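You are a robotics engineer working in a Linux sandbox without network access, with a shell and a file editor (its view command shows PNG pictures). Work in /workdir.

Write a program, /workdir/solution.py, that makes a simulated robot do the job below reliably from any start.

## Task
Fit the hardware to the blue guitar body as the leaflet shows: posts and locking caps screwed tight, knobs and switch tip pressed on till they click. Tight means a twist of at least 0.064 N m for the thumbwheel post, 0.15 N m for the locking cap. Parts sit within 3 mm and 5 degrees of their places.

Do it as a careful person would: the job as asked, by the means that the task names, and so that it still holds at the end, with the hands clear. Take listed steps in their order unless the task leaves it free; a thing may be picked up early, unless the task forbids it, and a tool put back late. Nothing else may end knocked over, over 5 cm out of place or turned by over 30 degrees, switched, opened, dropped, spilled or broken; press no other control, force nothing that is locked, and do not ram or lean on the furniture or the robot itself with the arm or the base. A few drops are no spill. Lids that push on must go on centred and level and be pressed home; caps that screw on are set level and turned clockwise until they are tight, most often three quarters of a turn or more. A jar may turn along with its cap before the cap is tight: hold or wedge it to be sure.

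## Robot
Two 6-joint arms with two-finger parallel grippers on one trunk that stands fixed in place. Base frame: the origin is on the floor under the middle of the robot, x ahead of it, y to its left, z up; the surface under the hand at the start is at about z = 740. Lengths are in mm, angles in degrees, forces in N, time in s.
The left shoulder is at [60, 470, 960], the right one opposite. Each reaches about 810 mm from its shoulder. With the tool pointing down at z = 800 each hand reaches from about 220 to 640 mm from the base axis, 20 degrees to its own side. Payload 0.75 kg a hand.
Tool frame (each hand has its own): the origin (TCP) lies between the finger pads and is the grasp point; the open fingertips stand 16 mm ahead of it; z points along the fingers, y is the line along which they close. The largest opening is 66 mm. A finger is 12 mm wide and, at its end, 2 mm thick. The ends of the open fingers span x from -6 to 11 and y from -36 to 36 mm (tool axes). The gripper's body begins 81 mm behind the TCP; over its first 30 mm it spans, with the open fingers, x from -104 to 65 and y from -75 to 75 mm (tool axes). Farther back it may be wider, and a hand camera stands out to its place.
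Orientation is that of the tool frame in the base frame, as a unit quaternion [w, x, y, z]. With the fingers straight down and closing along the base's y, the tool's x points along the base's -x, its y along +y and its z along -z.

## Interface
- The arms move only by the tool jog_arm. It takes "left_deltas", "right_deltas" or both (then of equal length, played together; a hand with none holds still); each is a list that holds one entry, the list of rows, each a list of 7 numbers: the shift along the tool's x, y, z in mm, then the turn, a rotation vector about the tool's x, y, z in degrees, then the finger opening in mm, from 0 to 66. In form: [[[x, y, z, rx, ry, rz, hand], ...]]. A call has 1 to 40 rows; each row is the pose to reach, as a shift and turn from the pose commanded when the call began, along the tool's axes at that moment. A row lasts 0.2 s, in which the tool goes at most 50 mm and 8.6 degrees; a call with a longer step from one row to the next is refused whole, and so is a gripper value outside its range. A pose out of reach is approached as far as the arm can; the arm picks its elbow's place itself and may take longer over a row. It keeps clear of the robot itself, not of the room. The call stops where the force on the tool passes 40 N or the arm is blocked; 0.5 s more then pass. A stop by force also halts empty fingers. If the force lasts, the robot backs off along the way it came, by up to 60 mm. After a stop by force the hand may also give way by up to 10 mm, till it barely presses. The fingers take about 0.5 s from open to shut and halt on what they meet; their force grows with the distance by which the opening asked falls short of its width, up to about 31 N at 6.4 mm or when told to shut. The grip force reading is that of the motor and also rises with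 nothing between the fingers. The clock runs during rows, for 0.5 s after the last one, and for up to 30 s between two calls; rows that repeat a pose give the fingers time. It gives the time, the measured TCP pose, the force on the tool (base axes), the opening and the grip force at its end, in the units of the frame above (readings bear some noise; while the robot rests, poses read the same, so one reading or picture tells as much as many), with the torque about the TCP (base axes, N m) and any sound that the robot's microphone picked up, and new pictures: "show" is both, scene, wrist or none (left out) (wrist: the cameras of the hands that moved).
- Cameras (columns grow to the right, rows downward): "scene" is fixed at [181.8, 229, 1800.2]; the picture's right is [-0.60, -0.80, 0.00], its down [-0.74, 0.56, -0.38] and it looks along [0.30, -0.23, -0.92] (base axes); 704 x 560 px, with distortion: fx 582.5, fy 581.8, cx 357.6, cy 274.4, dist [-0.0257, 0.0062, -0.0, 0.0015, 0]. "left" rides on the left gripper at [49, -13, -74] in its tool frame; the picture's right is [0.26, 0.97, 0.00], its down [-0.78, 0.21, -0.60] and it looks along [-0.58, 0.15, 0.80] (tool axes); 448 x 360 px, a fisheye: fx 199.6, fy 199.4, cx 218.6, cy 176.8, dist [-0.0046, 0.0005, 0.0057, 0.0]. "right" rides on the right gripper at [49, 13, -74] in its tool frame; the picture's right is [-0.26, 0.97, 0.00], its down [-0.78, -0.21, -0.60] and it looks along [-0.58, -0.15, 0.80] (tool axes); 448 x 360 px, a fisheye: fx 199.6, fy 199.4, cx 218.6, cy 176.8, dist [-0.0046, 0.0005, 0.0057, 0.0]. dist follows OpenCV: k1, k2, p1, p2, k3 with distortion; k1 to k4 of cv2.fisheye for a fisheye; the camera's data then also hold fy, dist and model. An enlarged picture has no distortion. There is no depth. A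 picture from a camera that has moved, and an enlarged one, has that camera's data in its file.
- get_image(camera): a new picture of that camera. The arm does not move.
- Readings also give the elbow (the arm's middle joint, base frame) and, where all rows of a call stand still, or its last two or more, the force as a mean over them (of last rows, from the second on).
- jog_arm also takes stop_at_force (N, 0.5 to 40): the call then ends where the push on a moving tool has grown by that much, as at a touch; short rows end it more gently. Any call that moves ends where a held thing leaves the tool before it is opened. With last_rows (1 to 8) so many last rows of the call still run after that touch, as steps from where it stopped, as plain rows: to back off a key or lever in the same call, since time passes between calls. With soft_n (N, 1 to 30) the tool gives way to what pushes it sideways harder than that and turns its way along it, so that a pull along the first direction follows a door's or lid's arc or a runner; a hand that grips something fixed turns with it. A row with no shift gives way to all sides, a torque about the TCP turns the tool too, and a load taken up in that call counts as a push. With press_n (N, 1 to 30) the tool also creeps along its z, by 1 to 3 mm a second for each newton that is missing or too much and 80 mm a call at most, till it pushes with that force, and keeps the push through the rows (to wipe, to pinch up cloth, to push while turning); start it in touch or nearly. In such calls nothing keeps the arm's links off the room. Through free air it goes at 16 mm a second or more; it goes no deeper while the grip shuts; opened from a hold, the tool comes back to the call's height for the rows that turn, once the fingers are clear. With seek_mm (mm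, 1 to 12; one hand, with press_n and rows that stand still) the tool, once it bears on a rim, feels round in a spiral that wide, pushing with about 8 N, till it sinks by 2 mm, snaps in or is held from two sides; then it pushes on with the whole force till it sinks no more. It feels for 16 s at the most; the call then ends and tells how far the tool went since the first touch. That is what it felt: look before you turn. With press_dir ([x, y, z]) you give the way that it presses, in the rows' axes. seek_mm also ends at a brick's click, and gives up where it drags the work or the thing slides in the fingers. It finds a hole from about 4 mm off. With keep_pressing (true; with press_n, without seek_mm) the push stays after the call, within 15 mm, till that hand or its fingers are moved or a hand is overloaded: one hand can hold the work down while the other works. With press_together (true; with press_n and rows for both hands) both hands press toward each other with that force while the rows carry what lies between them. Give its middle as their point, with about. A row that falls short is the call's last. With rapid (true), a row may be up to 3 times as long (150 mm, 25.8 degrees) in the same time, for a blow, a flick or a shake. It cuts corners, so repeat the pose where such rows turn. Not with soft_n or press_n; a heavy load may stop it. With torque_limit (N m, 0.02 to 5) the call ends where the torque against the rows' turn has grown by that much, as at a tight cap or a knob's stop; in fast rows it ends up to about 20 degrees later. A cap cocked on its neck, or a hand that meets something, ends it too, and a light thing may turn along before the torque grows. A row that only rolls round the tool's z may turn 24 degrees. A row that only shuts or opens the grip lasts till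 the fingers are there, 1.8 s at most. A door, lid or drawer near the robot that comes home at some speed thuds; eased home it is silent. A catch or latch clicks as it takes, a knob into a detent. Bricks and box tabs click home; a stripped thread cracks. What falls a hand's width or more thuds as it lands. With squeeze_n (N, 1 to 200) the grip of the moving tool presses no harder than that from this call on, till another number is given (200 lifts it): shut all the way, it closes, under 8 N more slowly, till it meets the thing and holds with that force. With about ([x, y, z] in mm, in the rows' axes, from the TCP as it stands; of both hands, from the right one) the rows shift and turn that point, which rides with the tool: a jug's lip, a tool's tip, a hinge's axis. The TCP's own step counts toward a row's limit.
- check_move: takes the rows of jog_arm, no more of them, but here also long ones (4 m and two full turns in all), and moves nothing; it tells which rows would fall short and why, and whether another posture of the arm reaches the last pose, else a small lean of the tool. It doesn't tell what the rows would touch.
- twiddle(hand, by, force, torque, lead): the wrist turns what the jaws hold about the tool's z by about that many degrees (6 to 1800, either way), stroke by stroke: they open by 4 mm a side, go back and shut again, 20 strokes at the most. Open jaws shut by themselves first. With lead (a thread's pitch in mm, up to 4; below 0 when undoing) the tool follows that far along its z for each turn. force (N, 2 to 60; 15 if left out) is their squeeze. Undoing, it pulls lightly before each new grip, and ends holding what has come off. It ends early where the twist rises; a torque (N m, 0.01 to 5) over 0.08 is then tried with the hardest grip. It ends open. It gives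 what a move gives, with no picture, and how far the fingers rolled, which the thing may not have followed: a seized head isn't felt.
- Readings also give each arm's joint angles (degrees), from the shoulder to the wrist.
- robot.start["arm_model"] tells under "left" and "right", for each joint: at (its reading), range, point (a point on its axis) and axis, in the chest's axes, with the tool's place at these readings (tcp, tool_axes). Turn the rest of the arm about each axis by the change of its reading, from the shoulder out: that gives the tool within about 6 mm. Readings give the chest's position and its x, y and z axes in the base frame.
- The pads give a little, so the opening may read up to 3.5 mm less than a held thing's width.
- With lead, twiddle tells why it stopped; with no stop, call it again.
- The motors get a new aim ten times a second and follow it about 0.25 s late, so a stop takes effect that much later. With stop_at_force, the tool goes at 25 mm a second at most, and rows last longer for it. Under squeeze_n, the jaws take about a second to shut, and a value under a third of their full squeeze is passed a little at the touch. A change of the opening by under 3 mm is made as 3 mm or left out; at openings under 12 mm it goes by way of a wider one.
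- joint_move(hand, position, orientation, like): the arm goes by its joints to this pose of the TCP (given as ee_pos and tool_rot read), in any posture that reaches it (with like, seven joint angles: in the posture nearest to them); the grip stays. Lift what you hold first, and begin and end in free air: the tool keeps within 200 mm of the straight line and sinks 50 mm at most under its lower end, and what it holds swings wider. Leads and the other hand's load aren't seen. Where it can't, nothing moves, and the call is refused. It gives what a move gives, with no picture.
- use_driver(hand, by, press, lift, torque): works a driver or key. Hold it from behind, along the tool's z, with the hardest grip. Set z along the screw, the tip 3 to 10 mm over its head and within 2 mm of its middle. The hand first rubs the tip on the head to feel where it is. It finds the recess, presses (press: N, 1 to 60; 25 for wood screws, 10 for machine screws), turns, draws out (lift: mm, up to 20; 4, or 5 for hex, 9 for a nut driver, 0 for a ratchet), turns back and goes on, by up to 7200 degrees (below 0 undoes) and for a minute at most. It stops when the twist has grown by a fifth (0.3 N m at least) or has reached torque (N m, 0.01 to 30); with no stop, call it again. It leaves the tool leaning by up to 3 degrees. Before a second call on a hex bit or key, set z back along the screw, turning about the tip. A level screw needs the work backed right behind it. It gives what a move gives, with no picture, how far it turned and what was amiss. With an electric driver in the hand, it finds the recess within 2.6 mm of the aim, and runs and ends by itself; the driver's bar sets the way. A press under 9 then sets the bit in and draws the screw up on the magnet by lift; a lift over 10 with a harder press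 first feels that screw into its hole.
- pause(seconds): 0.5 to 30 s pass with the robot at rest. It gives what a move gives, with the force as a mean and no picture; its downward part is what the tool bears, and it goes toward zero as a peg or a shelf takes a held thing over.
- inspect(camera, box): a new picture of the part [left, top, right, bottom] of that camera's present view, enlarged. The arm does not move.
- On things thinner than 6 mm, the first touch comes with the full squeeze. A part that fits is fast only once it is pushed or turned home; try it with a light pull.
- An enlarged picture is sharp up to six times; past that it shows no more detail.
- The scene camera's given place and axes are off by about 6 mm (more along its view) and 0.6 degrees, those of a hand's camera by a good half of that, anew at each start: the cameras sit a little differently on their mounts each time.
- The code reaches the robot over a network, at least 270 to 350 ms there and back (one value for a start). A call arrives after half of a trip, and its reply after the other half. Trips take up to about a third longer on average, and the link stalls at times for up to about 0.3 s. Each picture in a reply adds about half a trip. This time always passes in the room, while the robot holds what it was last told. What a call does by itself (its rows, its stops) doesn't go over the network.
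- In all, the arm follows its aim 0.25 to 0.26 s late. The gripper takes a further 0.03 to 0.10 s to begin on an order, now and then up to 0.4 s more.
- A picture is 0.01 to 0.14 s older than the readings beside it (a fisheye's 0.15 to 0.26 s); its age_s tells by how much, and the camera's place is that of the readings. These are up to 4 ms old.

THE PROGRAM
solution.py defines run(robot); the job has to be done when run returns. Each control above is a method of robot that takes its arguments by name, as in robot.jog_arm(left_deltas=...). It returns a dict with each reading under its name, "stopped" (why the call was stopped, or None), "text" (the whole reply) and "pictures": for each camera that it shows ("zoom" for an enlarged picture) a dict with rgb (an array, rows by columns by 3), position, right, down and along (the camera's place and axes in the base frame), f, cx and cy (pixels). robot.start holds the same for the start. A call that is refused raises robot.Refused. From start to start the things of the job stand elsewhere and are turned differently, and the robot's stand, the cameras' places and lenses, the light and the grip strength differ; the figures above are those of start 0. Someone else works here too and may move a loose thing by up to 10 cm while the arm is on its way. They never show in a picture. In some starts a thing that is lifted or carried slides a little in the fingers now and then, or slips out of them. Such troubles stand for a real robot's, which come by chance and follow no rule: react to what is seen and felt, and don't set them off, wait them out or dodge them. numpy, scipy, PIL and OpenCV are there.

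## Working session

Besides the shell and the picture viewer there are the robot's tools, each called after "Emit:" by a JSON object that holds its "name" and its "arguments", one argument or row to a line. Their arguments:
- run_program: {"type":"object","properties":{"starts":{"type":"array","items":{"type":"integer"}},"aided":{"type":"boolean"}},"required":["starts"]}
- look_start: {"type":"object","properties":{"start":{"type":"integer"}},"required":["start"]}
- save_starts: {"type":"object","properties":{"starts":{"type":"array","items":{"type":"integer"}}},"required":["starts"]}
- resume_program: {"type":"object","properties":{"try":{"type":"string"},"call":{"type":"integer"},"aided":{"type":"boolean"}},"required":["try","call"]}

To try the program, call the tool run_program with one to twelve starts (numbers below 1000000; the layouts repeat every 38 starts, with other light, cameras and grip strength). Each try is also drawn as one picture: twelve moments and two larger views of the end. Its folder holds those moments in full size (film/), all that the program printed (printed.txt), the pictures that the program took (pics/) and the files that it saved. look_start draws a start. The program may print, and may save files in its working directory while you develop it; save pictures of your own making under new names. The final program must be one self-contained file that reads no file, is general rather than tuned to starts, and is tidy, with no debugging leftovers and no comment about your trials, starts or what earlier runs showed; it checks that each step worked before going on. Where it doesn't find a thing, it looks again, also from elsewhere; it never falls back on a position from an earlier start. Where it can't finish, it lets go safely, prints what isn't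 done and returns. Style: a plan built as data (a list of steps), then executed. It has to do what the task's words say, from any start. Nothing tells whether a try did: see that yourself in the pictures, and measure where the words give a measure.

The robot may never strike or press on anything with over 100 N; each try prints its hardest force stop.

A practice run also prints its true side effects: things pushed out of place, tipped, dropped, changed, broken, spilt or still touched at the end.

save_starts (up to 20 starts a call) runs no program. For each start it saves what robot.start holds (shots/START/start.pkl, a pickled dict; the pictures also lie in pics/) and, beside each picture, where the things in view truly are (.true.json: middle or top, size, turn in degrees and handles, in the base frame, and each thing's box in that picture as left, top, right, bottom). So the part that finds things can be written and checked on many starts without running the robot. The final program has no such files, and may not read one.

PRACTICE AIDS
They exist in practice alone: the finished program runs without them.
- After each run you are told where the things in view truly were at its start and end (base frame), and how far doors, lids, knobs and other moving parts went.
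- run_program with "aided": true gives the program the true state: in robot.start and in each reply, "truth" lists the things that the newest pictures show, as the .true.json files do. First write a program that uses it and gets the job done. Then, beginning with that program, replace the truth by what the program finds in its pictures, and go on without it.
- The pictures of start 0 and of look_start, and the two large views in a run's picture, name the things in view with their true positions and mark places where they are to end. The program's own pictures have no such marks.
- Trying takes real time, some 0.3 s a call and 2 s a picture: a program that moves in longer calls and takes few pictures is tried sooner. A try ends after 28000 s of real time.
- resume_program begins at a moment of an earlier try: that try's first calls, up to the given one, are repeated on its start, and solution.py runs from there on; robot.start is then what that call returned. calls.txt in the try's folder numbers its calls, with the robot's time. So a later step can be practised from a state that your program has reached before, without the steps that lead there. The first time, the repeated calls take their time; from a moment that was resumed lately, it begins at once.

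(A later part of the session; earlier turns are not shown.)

Emit:
{"name": "run_program", "arguments": {
  "starts": [0,1,16,10,8,6,4,5,18,12,7,2],
  "aided": true
}}

```text
start 0: the program ran to its end; ended at 591 s after 310 calls; force stops 0; side effects: none; picture: runs/011_start0/film.png
truly, at the start (base frame, mm): black humbucker pickup middle [640.0, 252.0, 758.0], turned -79.0 degrees; pickup ring middle [423.0, 391.0, 752.0], turned 22.0 degrees; cream humbucker pickup middle [637.0, 371.0, 753.0], turned 5.0 degrees; pickup ring middle [402.0, 255.0, 752.0], turned 150.0 degrees; guitar bridge middle [526.0, -266.0, 755.0], turned 77.0 degrees; brass saddle middle [282.0, 307.0, 756.0], turned 144.0 degrees; brass saddle middle [358.0, 346.0, 756.0], turned 12.0 degrees; brass saddle middle [487.0, 353.0, 756.0], turned -94.0 degrees; brass saddle middle [511.0, 242.0, 756.0], turned -165.0 degrees; brass saddle middle [565.0, 346.0, 756.0], turned -38.0 degrees; brass saddle middle [489.0, 276.0, 756.0], turned 59.0 degrees; tailpiece middle [537.0, -325.0, 755.0], turned -70.0 degrees; thumbwheel post middle [640.0, -327.0, 751.0], turned -69.0 degrees; locking cap middle [610.0, -375.0, 755.0], turned 99.0 degrees; thumbwheel post middle [317.0, -303.0, 760.0], turned 66.0 degrees; locking cap middle [513.0, -434.0, 755.0], turned 47.0 degrees
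truly, at the end (base frame, mm): black humbucker pickup middle [640.0, 252.0, 758.0], turned -79.0 degrees; pickup ring middle [423.0, 391.0, 752.0], turned 22.0 degrees; cream humbucker pickup middle [637.0, 371.0, 753.0], turned 5.0 degrees; pickup ring middle [402.0, 255.0, 752.0], turned 150.0 degrees; guitar bridge middle [442.0, 38.0, 809.0], turned 90.0 degrees; brass saddle middle [447.0, 38.0, 816.0], turned -89.0 degrees; brass saddle middle [436.0, 38.0, 816.0], turned -90.0 degrees; brass saddle middle [487.0, 353.0, 756.0], turned -94.0 degrees; brass saddle middle [468.0, 38.0, 816.0], turned 90.0 degrees; brass saddle middle [565.0, 346.0, 756.0], turned -38.0 degrees; brass saddle middle [458.0, 39.0, 816.0], turned -90.0 degrees; tailpiece middle [537.0, -325.0, 755.0], turned -70.0 degrees; thumbwheel post middle [399.0, 38.0, 800.0], turned -165.0 degrees; locking cap middle [610.0, -375.0, 755.0], turned 99.0 degrees; thumbwheel post middle [485.0, 38.0, 800.0], turned -93.0 degrees; locking cap middle [513.0, -434.0, 755.0], turned 47.0 degrees

start 1: the program ran to its end; ended at 779 s after 491 calls; force stops 0; side effects: none; picture: runs/011_start1/film.png
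truly, at the start (base frame, mm): black humbucker pickup middle [686.0, 362.0, 759.0], turned 101.0 degrees; pickup ring middle [673.0, 255.0, 751.0], turned 82.0 degrees; cream humbucker pickup middle [532.0, 272.0, 762.0], turned 50.0 degrees; pickup ring middle [441.0, 283.0, 752.0], turned -171.0 degrees; guitar bridge middle [636.0, -276.0, 755.0], turned -126.0 degrees; brass saddle middle [349.0, 397.0, 756.0], turned 102.0 degrees; brass saddle middle [555.0, 341.0, 756.0], turned -138.0 degrees; brass saddle middle [333.0, 260.0, 756.0], turned 95.0 degrees; brass saddle middle [613.0, 332.0, 756.0], turned -94.0 degrees; brass saddle middle [391.0, 292.0, 756.0], turned 125.0 degrees; brass saddle middle [380.0, 395.0, 756.0], turned -168.0 degrees; tailpiece middle [612.0, -364.0, 755.0], turned 119.0 degrees; thumbwheel post middle [496.0, -355.0, 760.0], turned 52.0 degrees; locking cap middle [385.0, -269.0, 755.0], turned -153.0 degrees; thumbwheel post middle [517.0, -281.0, 760.0], turned -17.0 degrees; locking cap middle [414.0, -433.0, 755.0], turned -66.0 degrees
truly, at the end (base frame, mm): black humbucker pickup middle [689.0, 362.0, 759.0], turned 100.0 degrees; pickup ring middle [674.0, 256.0, 751.0], turned 82.0 degrees; cream humbucker pickup middle [532.0, 273.0, 762.0], turned 50.0 degrees; pickup ring middle [441.0, 284.0, 752.0], turned -171.0 degrees; guitar bridge middle [637.0, -275.0, 755.0], turned -126.0 degrees; brass saddle middle [349.0, 397.0, 756.0], turned 102.0 degrees; brass saddle middle [555.0, 342.0, 756.0], turned -138.0 degrees; brass saddle middle [333.0, 260.0, 756.0], turned 95.0 degrees; brass saddle middle [613.0, 333.0, 756.0], turned -94.0 degrees; brass saddle middle [391.0, 292.0, 756.0], turned 125.0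 degrees; brass saddle middle [380.0, 395.0, 756.0], turned -168.0 degrees; tailpiece middle [613.0, -363.0, 755.0], turned 119.0 degrees; thumbwheel post middle [499.0, -354.0, 760.0], turned 16.0 degrees; locking cap middle [386.0, -269.0, 755.0], turned -153.0 degrees; thumbwheel post middle [520.0, -280.0, 760.0], turned 16.0 degrees; locking cap middle [415.0, -433.0, 755.0], turned -66.0 degrees
switch tip at (78, -144): it does not go in; putting it back
switch tip at (78, -144): it is not where it was; looking again
switch tip at (78, -144): it does not go in; putting it back
switch tip at (78, -144): it does not go in; putting it back

start 16: the program ran to its end; ended at 672 s after 349 calls; force stops 0; side effects: none; picture: runs/011_start16/film.png
truly, at the start (base frame, mm): black humbucker pickup middle [637.0, 383.0, 762.0], turned -81.0 degrees; pickup ring middle [472.0, 375.0, 752.0], turned -90.0 degrees; cream humbucker pickup middle [645.0, 266.0, 762.0], turned -167.0 degrees; pickup ring middle [470.0, 309.0, 752.0], turned -99.0 degrees; guitar bridge middle [664.0, -293.0, 755.0], turned 123.0 degrees; brass saddle middle [336.0, 293.0, 756.0], turned -74.0 degrees; brass saddle middle [600.0, 331.0, 756.0], turned 94.0 degrees; brass saddle middle [482.0, 251.0, 756.0], turned -152.0 degrees; brass saddle middle [406.0, 361.0, 756.0], turned 78.0 degrees; brass saddle middle [348.0, 360.0, 756.0], turned 153.0 degrees; brass saddle middle [334.0, 267.0, 756.0], turned -75.0 degrees; tailpiece middle [587.0, -365.0, 755.0], turned -90.0 degrees; thumbwheel post middle [533.0, -318.0, 760.0], turned 28.0 degrees; locking cap middle [444.0, -346.0, 755.0], turned 92.0 degrees; thumbwheel post middle [336.0, -271.0, 760.0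], turned 60.0 degrees; locking cap middle [618.0, -413.0, 755.0], turned 49.0 degrees
truly, at the end (base frame, mm): black humbucker pickup middle [637.0, 383.0, 762.0], turned -81.0 degrees; pickup ring middle [472.0, 375.0, 752.0], turned -90.0 degrees; cream humbucker pickup middle [645.0, 266.0, 762.0], turned -167.0 degrees; pickup ring middle [470.0, 309.0, 752.0], turned -99.0 degrees; guitar bridge middle [493.0, 38.0, 809.0], turned 90.0 degrees; brass saddle middle [498.0, 38.0, 816.0], turned 91.0 degrees; brass saddle middle [600.0, 331.0, 756.0], turned 94.0 degrees; brass saddle middle [519.0, 38.0, 816.0], turned 90.0 degrees; brass saddle middle [406.0, 361.0, 756.0], turned 78.0 degrees; brass saddle middle [348.0, 360.0, 756.0], turned 153.0 degrees; brass saddle middle [509.0, 38.0, 816.0], turned 90.0 degrees; tailpiece middle [587.0, -365.0, 755.0], turned -90.0 degrees; thumbwheel post middle [535.0, 38.0, 800.0], turned -124.0 degrees; locking cap middle [444.0, -346.0, 755.0], turned 92.0 degrees; thumbwheel post middle [449.0, 38.0, 800.0], turned -162.0 degrees; locking cap middle [618.0, -413.0, 755.0], turned 49.0 degrees

start 10: the program ran to its end; ended at 827 s after 444 calls; force stops 0; side effects: none; picture: runs/011_start10/film.png
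truly, at the start (base frame, mm): black humbucker pickup middle [607.0, 286.0, 762.0], turned 175.0 degrees; pickup ring middle [472.0, 325.0, 752.0], turned -90.0 degrees; cream humbucker pickup middle [690.0, 212.0, 759.0], turned 135.0 degrees; pickup ring middle [498.0, 229.0, 752.0], turned -157.0 degrees; guitar bridge middle [308.0, -377.0, 750.0], turned -175.0 degrees; brass saddle middle [422.0, 187.0, 756.0], turned -10.0 degrees; brass saddle middle [536.0, 301.0, 756.0], turned 172.0 degrees; brass saddle middle [409.0, 335.0, 756.0], turned -86.0 degrees; brass saddle middle [335.0, 323.0, 756.0], turned -66.0 degrees; brass saddle middle [564.0, 269.0, 756.0], turned 3.0 degrees; brass saddle middle [559.0, 227.0, 756.0], turned -115.0 degrees; tailpiece middle [587.0, -415.0, 755.0], turned -90.0 degrees; thumbwheel post middle [609.0, -342.0, 760.0], turned 46.0 degrees; locking cap middle [650.0, -303.0, 755.0], turned -15.0 degrees; thumbwheel post middle [500.0, -363.0, 759.0], turned 24.0 degrees; locking cap middle [528.0, -501.0, 746.0], turned 81.0 degrees
truly, at the end (base frame, mm): black humbucker pickup middle [607.0, 286.0, 762.0], turned 175.0 degrees; pickup ring middle [472.0, 325.0, 752.0], turned -90.0 degrees; cream humbucker pickup middle [690.0, 212.0, 758.0], turned 136.0 degrees; pickup ring middle [498.0, 229.0, 752.0], turned -157.0 degrees; guitar bridge middle [492.0, -12.0, 809.0], turned -90.0 degrees; brass saddle middle [519.0, -12.0, 816.0], turned -90.0 degrees; brass saddle middle [536.0, 301.0, 756.0], turned 172.0 degrees; brass saddle middle [409.0, 335.0, 756.0], turned -86.0 degrees; brass saddle middle [335.0, 323.0, 756.0], turned -66.0 degrees; brass saddle middle [564.0, 269.0, 756.0], turned 3.0 degrees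; brass saddle middle [559.0, 227.0, 756.0], turned -115.0 degrees; tailpiece middle [587.0, -415.0, 755.0], turned -90.0 degrees; thumbwheel post middle [535.0, -12.0, 800.0], turned -104.0 degrees; thumbwheel post middle [449.0, -12.0, 800.0], turned -170.0 degrees; locking cap middle [528.0, -501.0, 746.0], turned 81.0 degrees; black control knob middle [558.0, -371.0, 757.0], turned -155.0 degrees

start 8: the program ran to its end; ended at 813 s after 436 calls; force stops 0; side effects: none; picture: runs/011_start8/film.png
truly, at the start (base frame, mm): black humbucker pickup middle [570.0, 280.0, 762.0], turned -116.0 degrees; pickup ring middle [438.0, 274.0, 752.0], turned 167.0 degrees; cream humbucker pickup middle [587.0, 133.0, 762.0], turned 70.0 degrees; pickup ring middle [422.0, 180.0, 752.0], turned -90.0 degrees; guitar bridge middle [570.0, -421.0, 755.0], turned 79.0 degrees; brass saddle middle [282.0, 250.0, 756.0], turned -92.0 degrees; brass saddle middle [370.0, 247.0, 756.0], turned -50.0 degrees; brass saddle middle [284.0, 299.0, 756.0], turned -166.0 degrees; brass saddle middle [394.0, 140.0, 756.0], turned -12.0 degrees; brass saddle middle [546.0, 221.0, 756.0], turned -78.0 degrees; brass saddle middle [359.0, 212.0, 756.0], turned 146.0 degrees; tailpiece middle [537.0, -465.0, 755.0], turned -90.0 degrees; thumbwheel post middle [319.0, -348.0, 760.0], turned -14.0 degrees; locking cap middle [280.0, -399.0, 755.0], turned 47.0 degrees; thumbwheel post middle [689.0, -313.0, 751.0], turned 36.0 degrees; locking cap middle [460.0, -484.0, 755.0], turned -172.0 degrees
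truly, at the end (base frame, mm): black humbucker pickup middle [570.0, 280.0, 762.0], turned -116.0 degrees; pickup ring middle [438.0, 274.0, 752.0], turned 167.0 degrees; cream humbucker pickup middle [587.0, 133.0, 762.0], turned 70.0 degrees; pickup ring middle [422.0, 180.0, 752.0], turned -90.0 degrees; guitar bridge middle [442.0, -65.0, 805.0], turned 94.0 degrees; brass saddle middle [282.0, 250.0, 756.0], turned -92.0 degrees; brass saddle middle [370.0, 247.0, 756.0], turned -50.0 degrees; brass saddle middle [284.0, 299.0, 756.0], turned -166.0 degrees; brass saddle middle [395.0, 140.0, 756.0], turned -10.0 degrees; brass saddle middle [546.0, 221.0, 756.0], turned -78.0 degrees; brass saddle middle [359.0, 212.0, 756.0], turned 146.0 degrees; tailpiece middle [537.0, -465.0, 755.0], turned -90.0 degrees; thumbwheel post middle [485.0, -62.0, 800.0], turned 155.0 degrees; locking cap middle [280.0, -399.0, 755.0], turned 47.0 degrees; thumbwheel post middle [689.0, -313.0, 751.0], turned 36.0 degrees; locking cap middle [460.0, -484.0, 755.0], turned -172.0 degrees
thumbwheel post at (-43, 44): it is not where it was; looking again
saddle at (26.25, 44): it does not go in; putting it back
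MIT: raise RuntimeError('late')
                      ^^^^^^^^^^^^^^^^^^^^^^^^^^
RuntimeError: late

start 6: the program ran to its end; ended at 743 s after 313 calls; force stops 0; side effects: none; picture: runs/011_start6/film.png
truly, at the start (base frame, mm): black humbucker pickup middle [616.0, 250.0, 762.0], turned -128.0 degrees; pickup ring middle [509.0, 247.0, 752.0], turned -46.0 degrees; cream humbucker pickup middle [620.0, 110.0, 762.0], turned -93.0 degrees; pickup ring middle [519.0, 104.0, 752.0], turned -94.0 degrees; guitar bridge middle [593.0, -491.0, 755.0], turned 38.0 degrees; brass saddle middle [703.0, 177.0, 756.0], turned -179.0 degrees; brass saddle middle [576.0, 192.0, 756.0], turned -47.0 degrees; brass saddle middle [417.0, 179.0, 756.0], turned -90.0 degrees; brass saddle middle [450.0, 156.0, 756.0], turned -166.0 degrees; brass saddle middle [704.0, 229.0, 756.0], turned 80.0 degrees; brass saddle middle [509.0, 167.0, 756.0], turned 21.0 degrees; tailpiece middle [697.0, -507.0, 755.0], turned 135.0 degrees; thumbwheel post middle [423.0, -470.0, 760.0], turned 31.0 degrees; locking cap middle [706.0, -431.0, 755.0], turned 166.0 degrees; thumbwheel post middle [418.0, -518.0, 760.0], turned 65.0 degrees; locking cap middle [502.0, -573.0, 755.0], turned -145.0 degrees
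truly, at the end (base frame, mm): black humbucker pickup middle [616.0, 250.0, 762.0], turned -128.0 degrees; pickup ring middle [509.0, 247.0, 752.0], turned -47.0 degrees; cream humbucker pickup middle [620.0, 110.0, 762.0], turned -93.0 degrees; pickup ring middle [519.0, 104.0, 752.0], turned -94.0 degrees; guitar bridge middle [593.0, -491.0, 755.0], turned 38.0 degrees; brass saddle middle [703.0, 177.0, 756.0], turned -179.0 degrees; brass saddle middle [576.0, 192.0, 756.0], turned -47.0 degrees; brass saddle middle [417.0, 179.0, 756.0], turned -90.0 degrees; brass saddle middle [450.0, 156.0, 756.0], turned -166.0 degrees; brass saddle middle [704.0, 229.0, 756.0], turned 80.0 degrees; brass saddle middle [509.0, 167.0, 756.0], turned 21.0 degrees; tailpiece middle [697.0, -507.0, 755.0], turned 135.0 degrees; thumbwheel post middle [585.0, -112.0, 797.0], turned 164.0 degrees; thumbwheel post middle [420.0, -517.0, 760.0], turned 44.0 degrees; locking cap middle [502.0, -573.0, 755.0], turned -145.0 degrees; black control knob middle [377.0, -459.0, 757.0], turned -16.0 degrees

start 4: the program ran to its end; ended at 906 s after 388 calls; force stops 0; side effects: none; picture: runs/011_start4/film.png
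truly, at the start (base frame, mm): black humbucker pickup middle [618.0, 381.0, 762.0], turned -29.0 degrees; pickup ring middle [740.0, 350.0, 749.0], turned -97.0 degrees; cream humbucker pickup middle [686.0, 268.0, 762.0], turned -164.0 degrees; pickup ring middle [546.0, 259.0, 752.0], turned -128.0 degrees; guitar bridge middle [673.0, -276.0, 755.0], turned 80.0 degrees; brass saddle middle [443.0, 269.0, 756.0], turned 18.0 degrees; brass saddle middle [396.0, 254.0, 756.0], turned -100.0 degrees; brass saddle middle [499.0, 364.0, 756.0], turned 48.0 degrees; brass saddle middle [390.0, 303.0, 756.0], turned -168.0 degrees; brass saddle middle [674.0, 353.0, 756.0], turned 103.0 degrees; brass saddle middle [460.0, 389.0, 756.0], turned -66.0 degrees; tailpiece middle [690.0, -379.0, 755.0], turned 22.0 degrees; thumbwheel post middle [623.0, -370.0, 760.0], turned 96.0 degrees; locking cap middle [722.0, -224.0, 750.0], turned 18.0 degrees; thumbwheel post middle [440.0, -284.0, 760.0], turned 94.0 degrees; locking cap middle [358.0, -399.0, 750.0], turned 88.0 degrees
truly, at the end (base frame, mm): black humbucker pickup middle [618.0, 381.0, 762.0], turned -29.0 degrees; pickup ring middle [740.0, 350.0, 749.0], turned -97.0 degrees; cream humbucker pickup middle [686.0, 268.0, 762.0], turned -164.0 degrees; pickup ring middle [546.0, 259.0, 752.0], turned -128.0 degrees; guitar bridge middle [673.0, -276.0, 755.0], turned 80.0 degrees; brass saddle middle [443.0, 269.0, 756.0], turned 18.0 degrees; brass saddle middle [396.0, 254.0, 756.0], turned -100.0 degrees; brass saddle middle [499.0, 364.0, 756.0], turned 48.0 degrees; brass saddle middle [390.0, 303.0, 756.0], turned -168.0 degrees; brass saddle middle [674.0, 353.0, 756.0], turned 103.0 degrees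; brass saddle middle [460.0, 389.0, 756.0], turned -66.0 degrees; tailpiece middle [690.0, -379.0, 755.0], turned 22.0 degrees; thumbwheel post middle [623.0, -368.0, 760.0], turned 88.0 degrees; thumbwheel post middle [584.0, 36.0, 797.0], turned -41.0 degrees; locking cap middle [358.0, -399.0, 750.0], turned 88.0 degrees; black control knob middle [382.0, -322.0, 757.0], turned 35.0 degrees

start 5: the program ran to its end; ended at 867 s after 403 calls; force stops 0; side effects: none; picture: runs/011_start5/film.png
truly, at the start (base frame, mm): black humbucker pickup middle [644.0, 370.0, 762.0], turned -84.0 degrees; pickup ring middle [483.0, 393.0, 752.0], turned 168.0 degrees; cream humbucker pickup middle [689.0, 267.0, 758.0], turned -141.0 degrees; pickup ring middle [472.0, 280.0, 752.0], turned -90.0 degrees; guitar bridge middle [569.0, -246.0, 755.0], turned 86.0 degrees; brass saddle middle [597.0, 323.0, 756.0], turned -177.0 degrees; brass saddle middle [629.0, 316.0, 756.0], turned 43.0 degrees; brass saddle middle [334.0, 393.0, 756.0], turned 92.0 degrees; brass saddle middle [476.0, 325.0, 756.0], turned -18.0 degrees; brass saddle middle [572.0, 329.0, 756.0], turned 53.0 degrees; brass saddle middle [342.0, 369.0, 756.0], turned 49.0 degrees; tailpiece middle [610.0, -376.0, 755.0], turned 141.0 degrees; thumbwheel post middle [415.0, -266.0, 760.0], turned -45.0 degrees; locking cap middle [676.0, -219.0, 746.0], turned 121.0 degrees; thumbwheel post middle [512.0, -352.0, 760.0], turned 30.0 degrees; locking cap middle [462.0, -382.0, 755.0], turned -156.0 degrees
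truly, at the end (base frame, mm): black humbucker pickup middle [644.0, 370.0, 762.0], turned -84.0 degrees; pickup ring middle [483.0, 393.0, 752.0], turned 168.0 degrees; cream humbucker pickup middle [690.0, 267.0, 758.0], turned -142.0 degrees; pickup ring middle [472.0, 280.0, 752.0], turned -90.0 degrees; guitar bridge middle [569.0, -246.0, 755.0], turned 86.0 degrees; brass saddle middle [597.0, 323.0, 756.0], turned -177.0 degrees; brass saddle middle [629.0, 316.0, 756.0], turned 43.0 degrees; brass saddle middle [334.0, 393.0, 756.0], turned 92.0 degrees; brass saddle middle [476.0, 325.0, 756.0], turned -18.0 degrees; brass saddle middle [572.0, 329.0, 756.0], turned 53.0 degrees; brass saddle middle [342.0, 369.0, 756.0], turned 49.0 degrees; tailpiece middle [493.0, 86.0, 801.0], turned -90.0 degrees; thumbwheel post middle [417.0, -266.0, 760.0], turned -17.0 degrees; locking cap middle [536.0, 86.0, 814.0], turned -176.0 degrees; thumbwheel post middle [514.0, -351.0, 760.0], turned 15.0 degrees; locking cap middle [462.0, -382.0, 755.0], turned -156.0 degrees

start 18: the program ran to its end; ended at 770 s after 324 calls; force stops 0; side effects: none; picture: runs/011_start18/film.png
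truly, at the start (base frame, mm): black humbucker pickup middle [627.0, 312.0, 759.0], turned -162.0 degrees; pickup ring middle [444.0, 396.0, 752.0], turned 16.0 degrees; cream humbucker pickup middle [525.0, 240.0, 762.0], turned 97.0 degrees; pickup ring middle [390.0, 260.0, 752.0], turned -180.0 degrees; guitar bridge middle [581.0, -265.0, 755.0], turned 70.0 degrees; brass saddle middle [291.0, 326.0, 756.0], turned 161.0 degrees; brass saddle middle [522.0, 322.0, 756.0], turned 119.0 degrees; brass saddle middle [371.0, 380.0, 756.0], turned 61.0 degrees; brass saddle middle [290.0, 237.0, 756.0], turned 3.0 degrees; brass saddle middle [339.0, 246.0, 756.0], turned 80.0 degrees; brass saddle middle [607.0, 381.0, 756.0], turned 3.0 degrees; tailpiece middle [607.0, -357.0, 755.0], turned -165.0 degrees; thumbwheel post middle [510.0, -353.0, 760.0], turned 100.0 degrees; locking cap middle [279.0, -336.0, 755.0], turned -79.0 degrees; thumbwheel post middle [448.0, -310.0, 760.0], turned -122.0 degrees; locking cap middle [300.0, -420.0, 755.0], turned -62.0 degrees
truly, at the end (base frame, mm): black humbucker pickup middle [629.0, 312.0, 759.0], turned -165.0 degrees; pickup ring middle [444.0, 396.0, 752.0], turned 16.0 degrees; cream humbucker pickup middle [525.0, 240.0, 762.0], turned 97.0 degrees; pickup ring middle [390.0, 260.0, 752.0], turned -180.0 degrees; brass saddle middle [291.0, 326.0, 756.0], turned 161.0 degrees; brass saddle middle [522.0, 322.0, 756.0], turned 119.0 degrees; brass saddle middle [371.0, 380.0, 756.0], turned 61.0 degrees; brass saddle middle [290.0, 237.0, 756.0], turned 3.0 degrees; brass saddle middle [339.0, 246.0, 756.0], turned 80.0 degrees; brass saddle middle [607.0, 381.0, 756.0], turned 3.0 degrees; tailpiece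 middle [441.0, 86.0, 801.0], turned 89.0 degrees; thumbwheel post middle [509.0, -352.0, 760.0], turned 130.0 degrees; locking cap middle [484.0, 86.0, 814.0], turned 72.0 degrees; thumbwheel post middle [446.0, -310.0, 760.0], turned -180.0 degrees; locking cap middle [300.0, -420.0, 755.0], turned -62.0 degrees; black control knob middle [382.0, -345.0, 757.0], turned -149.0 degrees

start 12: the program ran to its end; ended at 691 s after 407 calls; force stops 0; side effects: none; picture: runs/011_start12/film.png
truly, at the start (base frame, mm): black humbucker pickup middle [611.0, 361.0, 762.0], turned 3.0 degrees; pickup ring middle [512.0, 357.0, 752.0], turned 90.0 degrees; cream humbucker pickup middle [716.0, 245.0, 762.0], turned -107.0 degrees; pickup ring middle [587.0, 243.0, 752.0], turned -72.0 degrees; guitar bridge middle [739.0, -306.0, 751.0], turned -150.0 degrees; brass saddle middle [459.0, 308.0, 756.0], turned 26.0 degrees; brass saddle middle [440.0, 259.0, 756.0], turned 38.0 degrees; brass saddle middle [540.0, 399.0, 756.0], turned 50.0 degrees; brass saddle middle [499.0, 232.0, 756.0], turned -118.0 degrees; brass saddle middle [723.0, 338.0, 747.0], turned 83.0 degrees; brass saddle middle [573.0, 317.0, 756.0], turned -170.0 degrees; tailpiece middle [637.0, -365.0, 755.0], turned -90.0 degrees; thumbwheel post middle [383.0, -379.0, 760.0], turned 75.0 degrees; locking cap middle [511.0, -280.0, 755.0], turned -99.0 degrees; thumbwheel post middle [549.0, -322.0, 760.0], turned -12.0 degrees; locking cap middle [589.0, -398.0, 755.0], turned -2.0 degrees
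truly, at the end (base frame, mm): black humbucker pickup middle [611.0, 361.0, 762.0], turned 3.0 degrees; pickup ring middle [512.0, 357.0, 752.0], turned 90.0 degrees; cream humbucker pickup middle [718.0, 245.0, 761.0], turned -106.0 degrees; pickup ring middle [587.0, 243.0, 752.0], turned -72.0 degrees; guitar bridge middle [740.0, -306.0, 751.0], turned -151.0 degrees; brass saddle middle [459.0, 308.0, 756.0], turned 26.0 degrees; brass saddle middle [440.0, 259.0, 756.0], turned 38.0 degrees; brass saddle middle [540.0, 399.0, 756.0], turned 50.0 degrees; brass saddle middle [499.0, 232.0, 756.0], turned -118.0 degrees; brass saddle middle [723.0, 338.0, 747.0], turned 83.0 degrees; brass saddle middle [573.0, 317.0, 756.0], turned -170.0 degrees; tailpiece middle [401.0, -57.0, 755.0], turned -1.0 degrees; thumbwheel post middle [382.0, -378.0, 760.0], turned 133.0 degrees; locking cap middle [511.0, -280.0, 755.0], turned -99.0 degrees; thumbwheel post middle [551.0, -322.0, 760.0], turned 4.0 degrees; locking cap middle [589.0, -398.0, 755.0], turned -2.0 degrees
tailpiece at (0, 92): no grasp takes the tailpiece to its place; looking again
tailpiece at (0, 92): it does not go in; putting it back
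tailpiece at (0, 92): it does not go in; putting it back

start 7: the program ran to its end; ended at 633 s after 331 calls; force stops 0; side effects: none; picture: runs/011_start7/film.png
truly, at the start (base frame, mm): black humbucker pickup middle [597.0, 375.0, 762.0], turned -90.0 degrees; pickup ring middle [472.0, 375.0, 752.0], turned -90.0 degrees; cream humbucker pickup middle [661.0, 270.0, 762.0], turned -152.0 degrees; pickup ring middle [450.0, 276.0, 752.0], turned 19.0 degrees; guitar bridge middle [676.0, -276.0, 753.0], turned 47.0 degrees; brass saddle middle [688.0, 341.0, 747.0], turned -4.0 degrees; brass saddle middle [519.0, 232.0, 756.0], turned -115.0 degrees; brass saddle middle [547.0, 319.0, 756.0], turned 160.0 degrees; brass saddle middle [521.0, 323.0, 756.0], turned -85.0 degrees; brass saddle middle [408.0, 348.0, 756.0], turned -62.0 degrees; brass saddle middle [337.0, 265.0, 756.0], turned -31.0 degrees; tailpiece middle [515.0, -348.0, 755.0], turned 7.0 degrees; thumbwheel post middle [355.0, -366.0, 760.0], turned -34.0 degrees; locking cap middle [555.0, -257.0, 755.0], turned -47.0 degrees; thumbwheel post middle [578.0, -319.0, 760.0], turned -27.0 degrees; locking cap middle [618.0, -422.0, 755.0], turned 127.0 degrees
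truly, at the end (base frame, mm): black humbucker pickup middle [597.0, 375.0, 762.0], turned -90.0 degrees; pickup ring middle [472.0, 375.0, 752.0], turned -90.0 degrees; cream humbucker pickup middle [661.0, 270.0, 762.0], turned -152.0 degrees; pickup ring middle [450.0, 276.0, 752.0], turned 19.0 degrees; guitar bridge middle [677.0, -276.0, 753.0], turned 47.0 degrees; brass saddle middle [688.0, 341.0, 747.0], turned -4.0 degrees; brass saddle middle [519.0, 232.0, 756.0], turned -115.0 degrees; brass saddle middle [547.0, 319.0, 756.0], turned 160.0 degrees; brass saddle middle [521.0, 323.0, 756.0], turned -85.0 degrees; brass saddle middle [408.0, 348.0, 756.0], turned -62.0 degrees; brass saddle middle [337.0, 265.0, 756.0], turned -31.0 degrees; tailpiece middle [515.0, -348.0, 755.0], turned 7.0 degrees; thumbwheel post middle [357.0, -366.0, 760.0], turned -10.0 degrees; locking cap middle [555.0, -257.0, 755.0], turned -47.0 degrees; thumbwheel post middle [580.0, -319.0, 760.0], turned -6.0 degrees; locking cap middle [618.0, -422.0, 755.0], turned 127.0 degrees
switch tip at (78, -144): the fingers did not get hold of it; looking again

start 2: the program ran to its end; ended at 621 s after 334 calls; force stops 0; side effects: none; picture: runs/011_start2/film.png
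truly, at the start (base frame, mm): black humbucker pickup middle [646.0, 274.0, 762.0], turned -5.0 degrees; pickup ring middle [411.0, 288.0, 752.0], turned 23.0 degrees; cream humbucker pickup middle [566.0, 159.0, 762.0], turned 14.0 degrees; pickup ring middle [472.0, 180.0, 752.0], turned -90.0 degrees; guitar bridge middle [587.0, -375.0, 755.0], turned -90.0 degrees; brass saddle middle [409.0, 187.0, 756.0], turned 155.0 degrees; brass saddle middle [630.0, 207.0, 756.0], turned 55.0 degrees; brass saddle middle [539.0, 257.0, 756.0], turned -150.0 degrees; brass saddle middle [499.0, 220.0, 756.0], turned 76.0 degrees; brass saddle middle [579.0, 219.0, 756.0], turned 149.0 degrees; brass saddle middle [654.0, 192.0, 756.0], turned 139.0 degrees; tailpiece middle [587.0, -465.0, 755.0], turned -90.0 degrees; thumbwheel post middle [677.0, -433.0, 750.0], turned 142.0 degrees; locking cap middle [550.0, -416.0, 755.0], turned -92.0 degrees; thumbwheel post middle [459.0, -458.0, 760.0], turned 32.0 degrees; locking cap middle [597.0, -549.0, 750.0], turned -142.0 degrees
truly, at the end (base frame, mm): black humbucker pickup middle [646.0, 274.0, 762.0], turned -5.0 degrees; pickup ring middle [411.0, 288.0, 752.0], turned 23.0 degrees; cream humbucker pickup middle [566.0, 159.0, 762.0], turned 14.0 degrees; pickup ring middle [472.0, 180.0, 752.0], turned -90.0 degrees; guitar bridge middle [587.0, -375.0, 755.0], turned -90.0 degrees; brass saddle middle [409.0, 187.0, 756.0], turned 155.0 degrees; brass saddle middle [630.0, 207.0, 756.0], turned 55.0 degrees; brass saddle middle [539.0, 257.0, 756.0], turned -150.0 degrees; brass saddle middle [499.0, 220.0, 756.0], turned 76.0 degrees; brass saddle middle [579.0, 219.0, 756.0], turned 149.0 degrees;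 brass saddle middle [654.0, 192.0, 756.0], turned 139.0 degrees; tailpiece middle [587.0, -465.0, 755.0], turned -90.0 degrees; thumbwheel post middle [677.0, -433.0, 750.0], turned 142.0 degrees; locking cap middle [550.0, -416.0, 755.0], turned -92.0 degrees; thumbwheel post middle [458.0, -456.0, 760.0], turned 116.0 degrees; locking cap middle [597.0, -549.0, 750.0], turned -142.0 degrees
```

```bash
cd /workdir && ls && wc -l s/*.py exp/*.py
```

```text
all.pkl
bm.pkl
bm.py
bn.pkl
bn.py
build.py
cal.pkl
cal2.pkl
close.pkl
d.py
dev.py
ed.py
exp
g1.py
g10.py
g11.py
g12.py
g13.py
g14.py
g15.py
g16.py
g17.py
g18.py
g19.py
g2.py
g20.py
g21.py
g3.py
g4.py
g5.py
g6.py
g7.py
g8.py
g9.py
h1.py
h2.py
h3.py
h4.py
h5.py
h6.py
h7.py
h8.py
k1.py
k10.py
k2.py
k3.py
k4.py
k5.py
k6.py
k7.py
k8.py
k9.py
lg.py
lint.py
m1.py
m2.py
m3.py
m4.py
mkdata.py
off.py
offs.pkl
outline.txt
outline0.npy
outline1.npy
outline2.npy
pics
rp.py
runs
s
sh.py
shots
solution.py
src
st.py
start0
t1.py
t2.py
t3.py
v1.py
v2.py
v3.py
v4.py
v5.py
v6.py
v7.py
views.pkl
    96 s/a_geometry.py
    93 s/b_shapes.py
   119 s/c_catalogue.py
   139 s/d_view.py
   120 s/e_bench.py
   214 s/e_find.py
   126 s/f_kinematics.py
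   239 s/g_hand.py
    67 s/h_bench.py
   196 s/i_plan.py
   169 s/j_look.py
   363 s/k_work.py
    40 exp/base.py
    37 exp/e1.py
    25 exp/e2.py
    74 exp/e3.py
    27 exp/e4.py
    78 exp/e5.py
    87 exp/rec.py
    30 exp/x1.py
    28 exp/x2.py
    66 exp/x3.py
  2433 total
```

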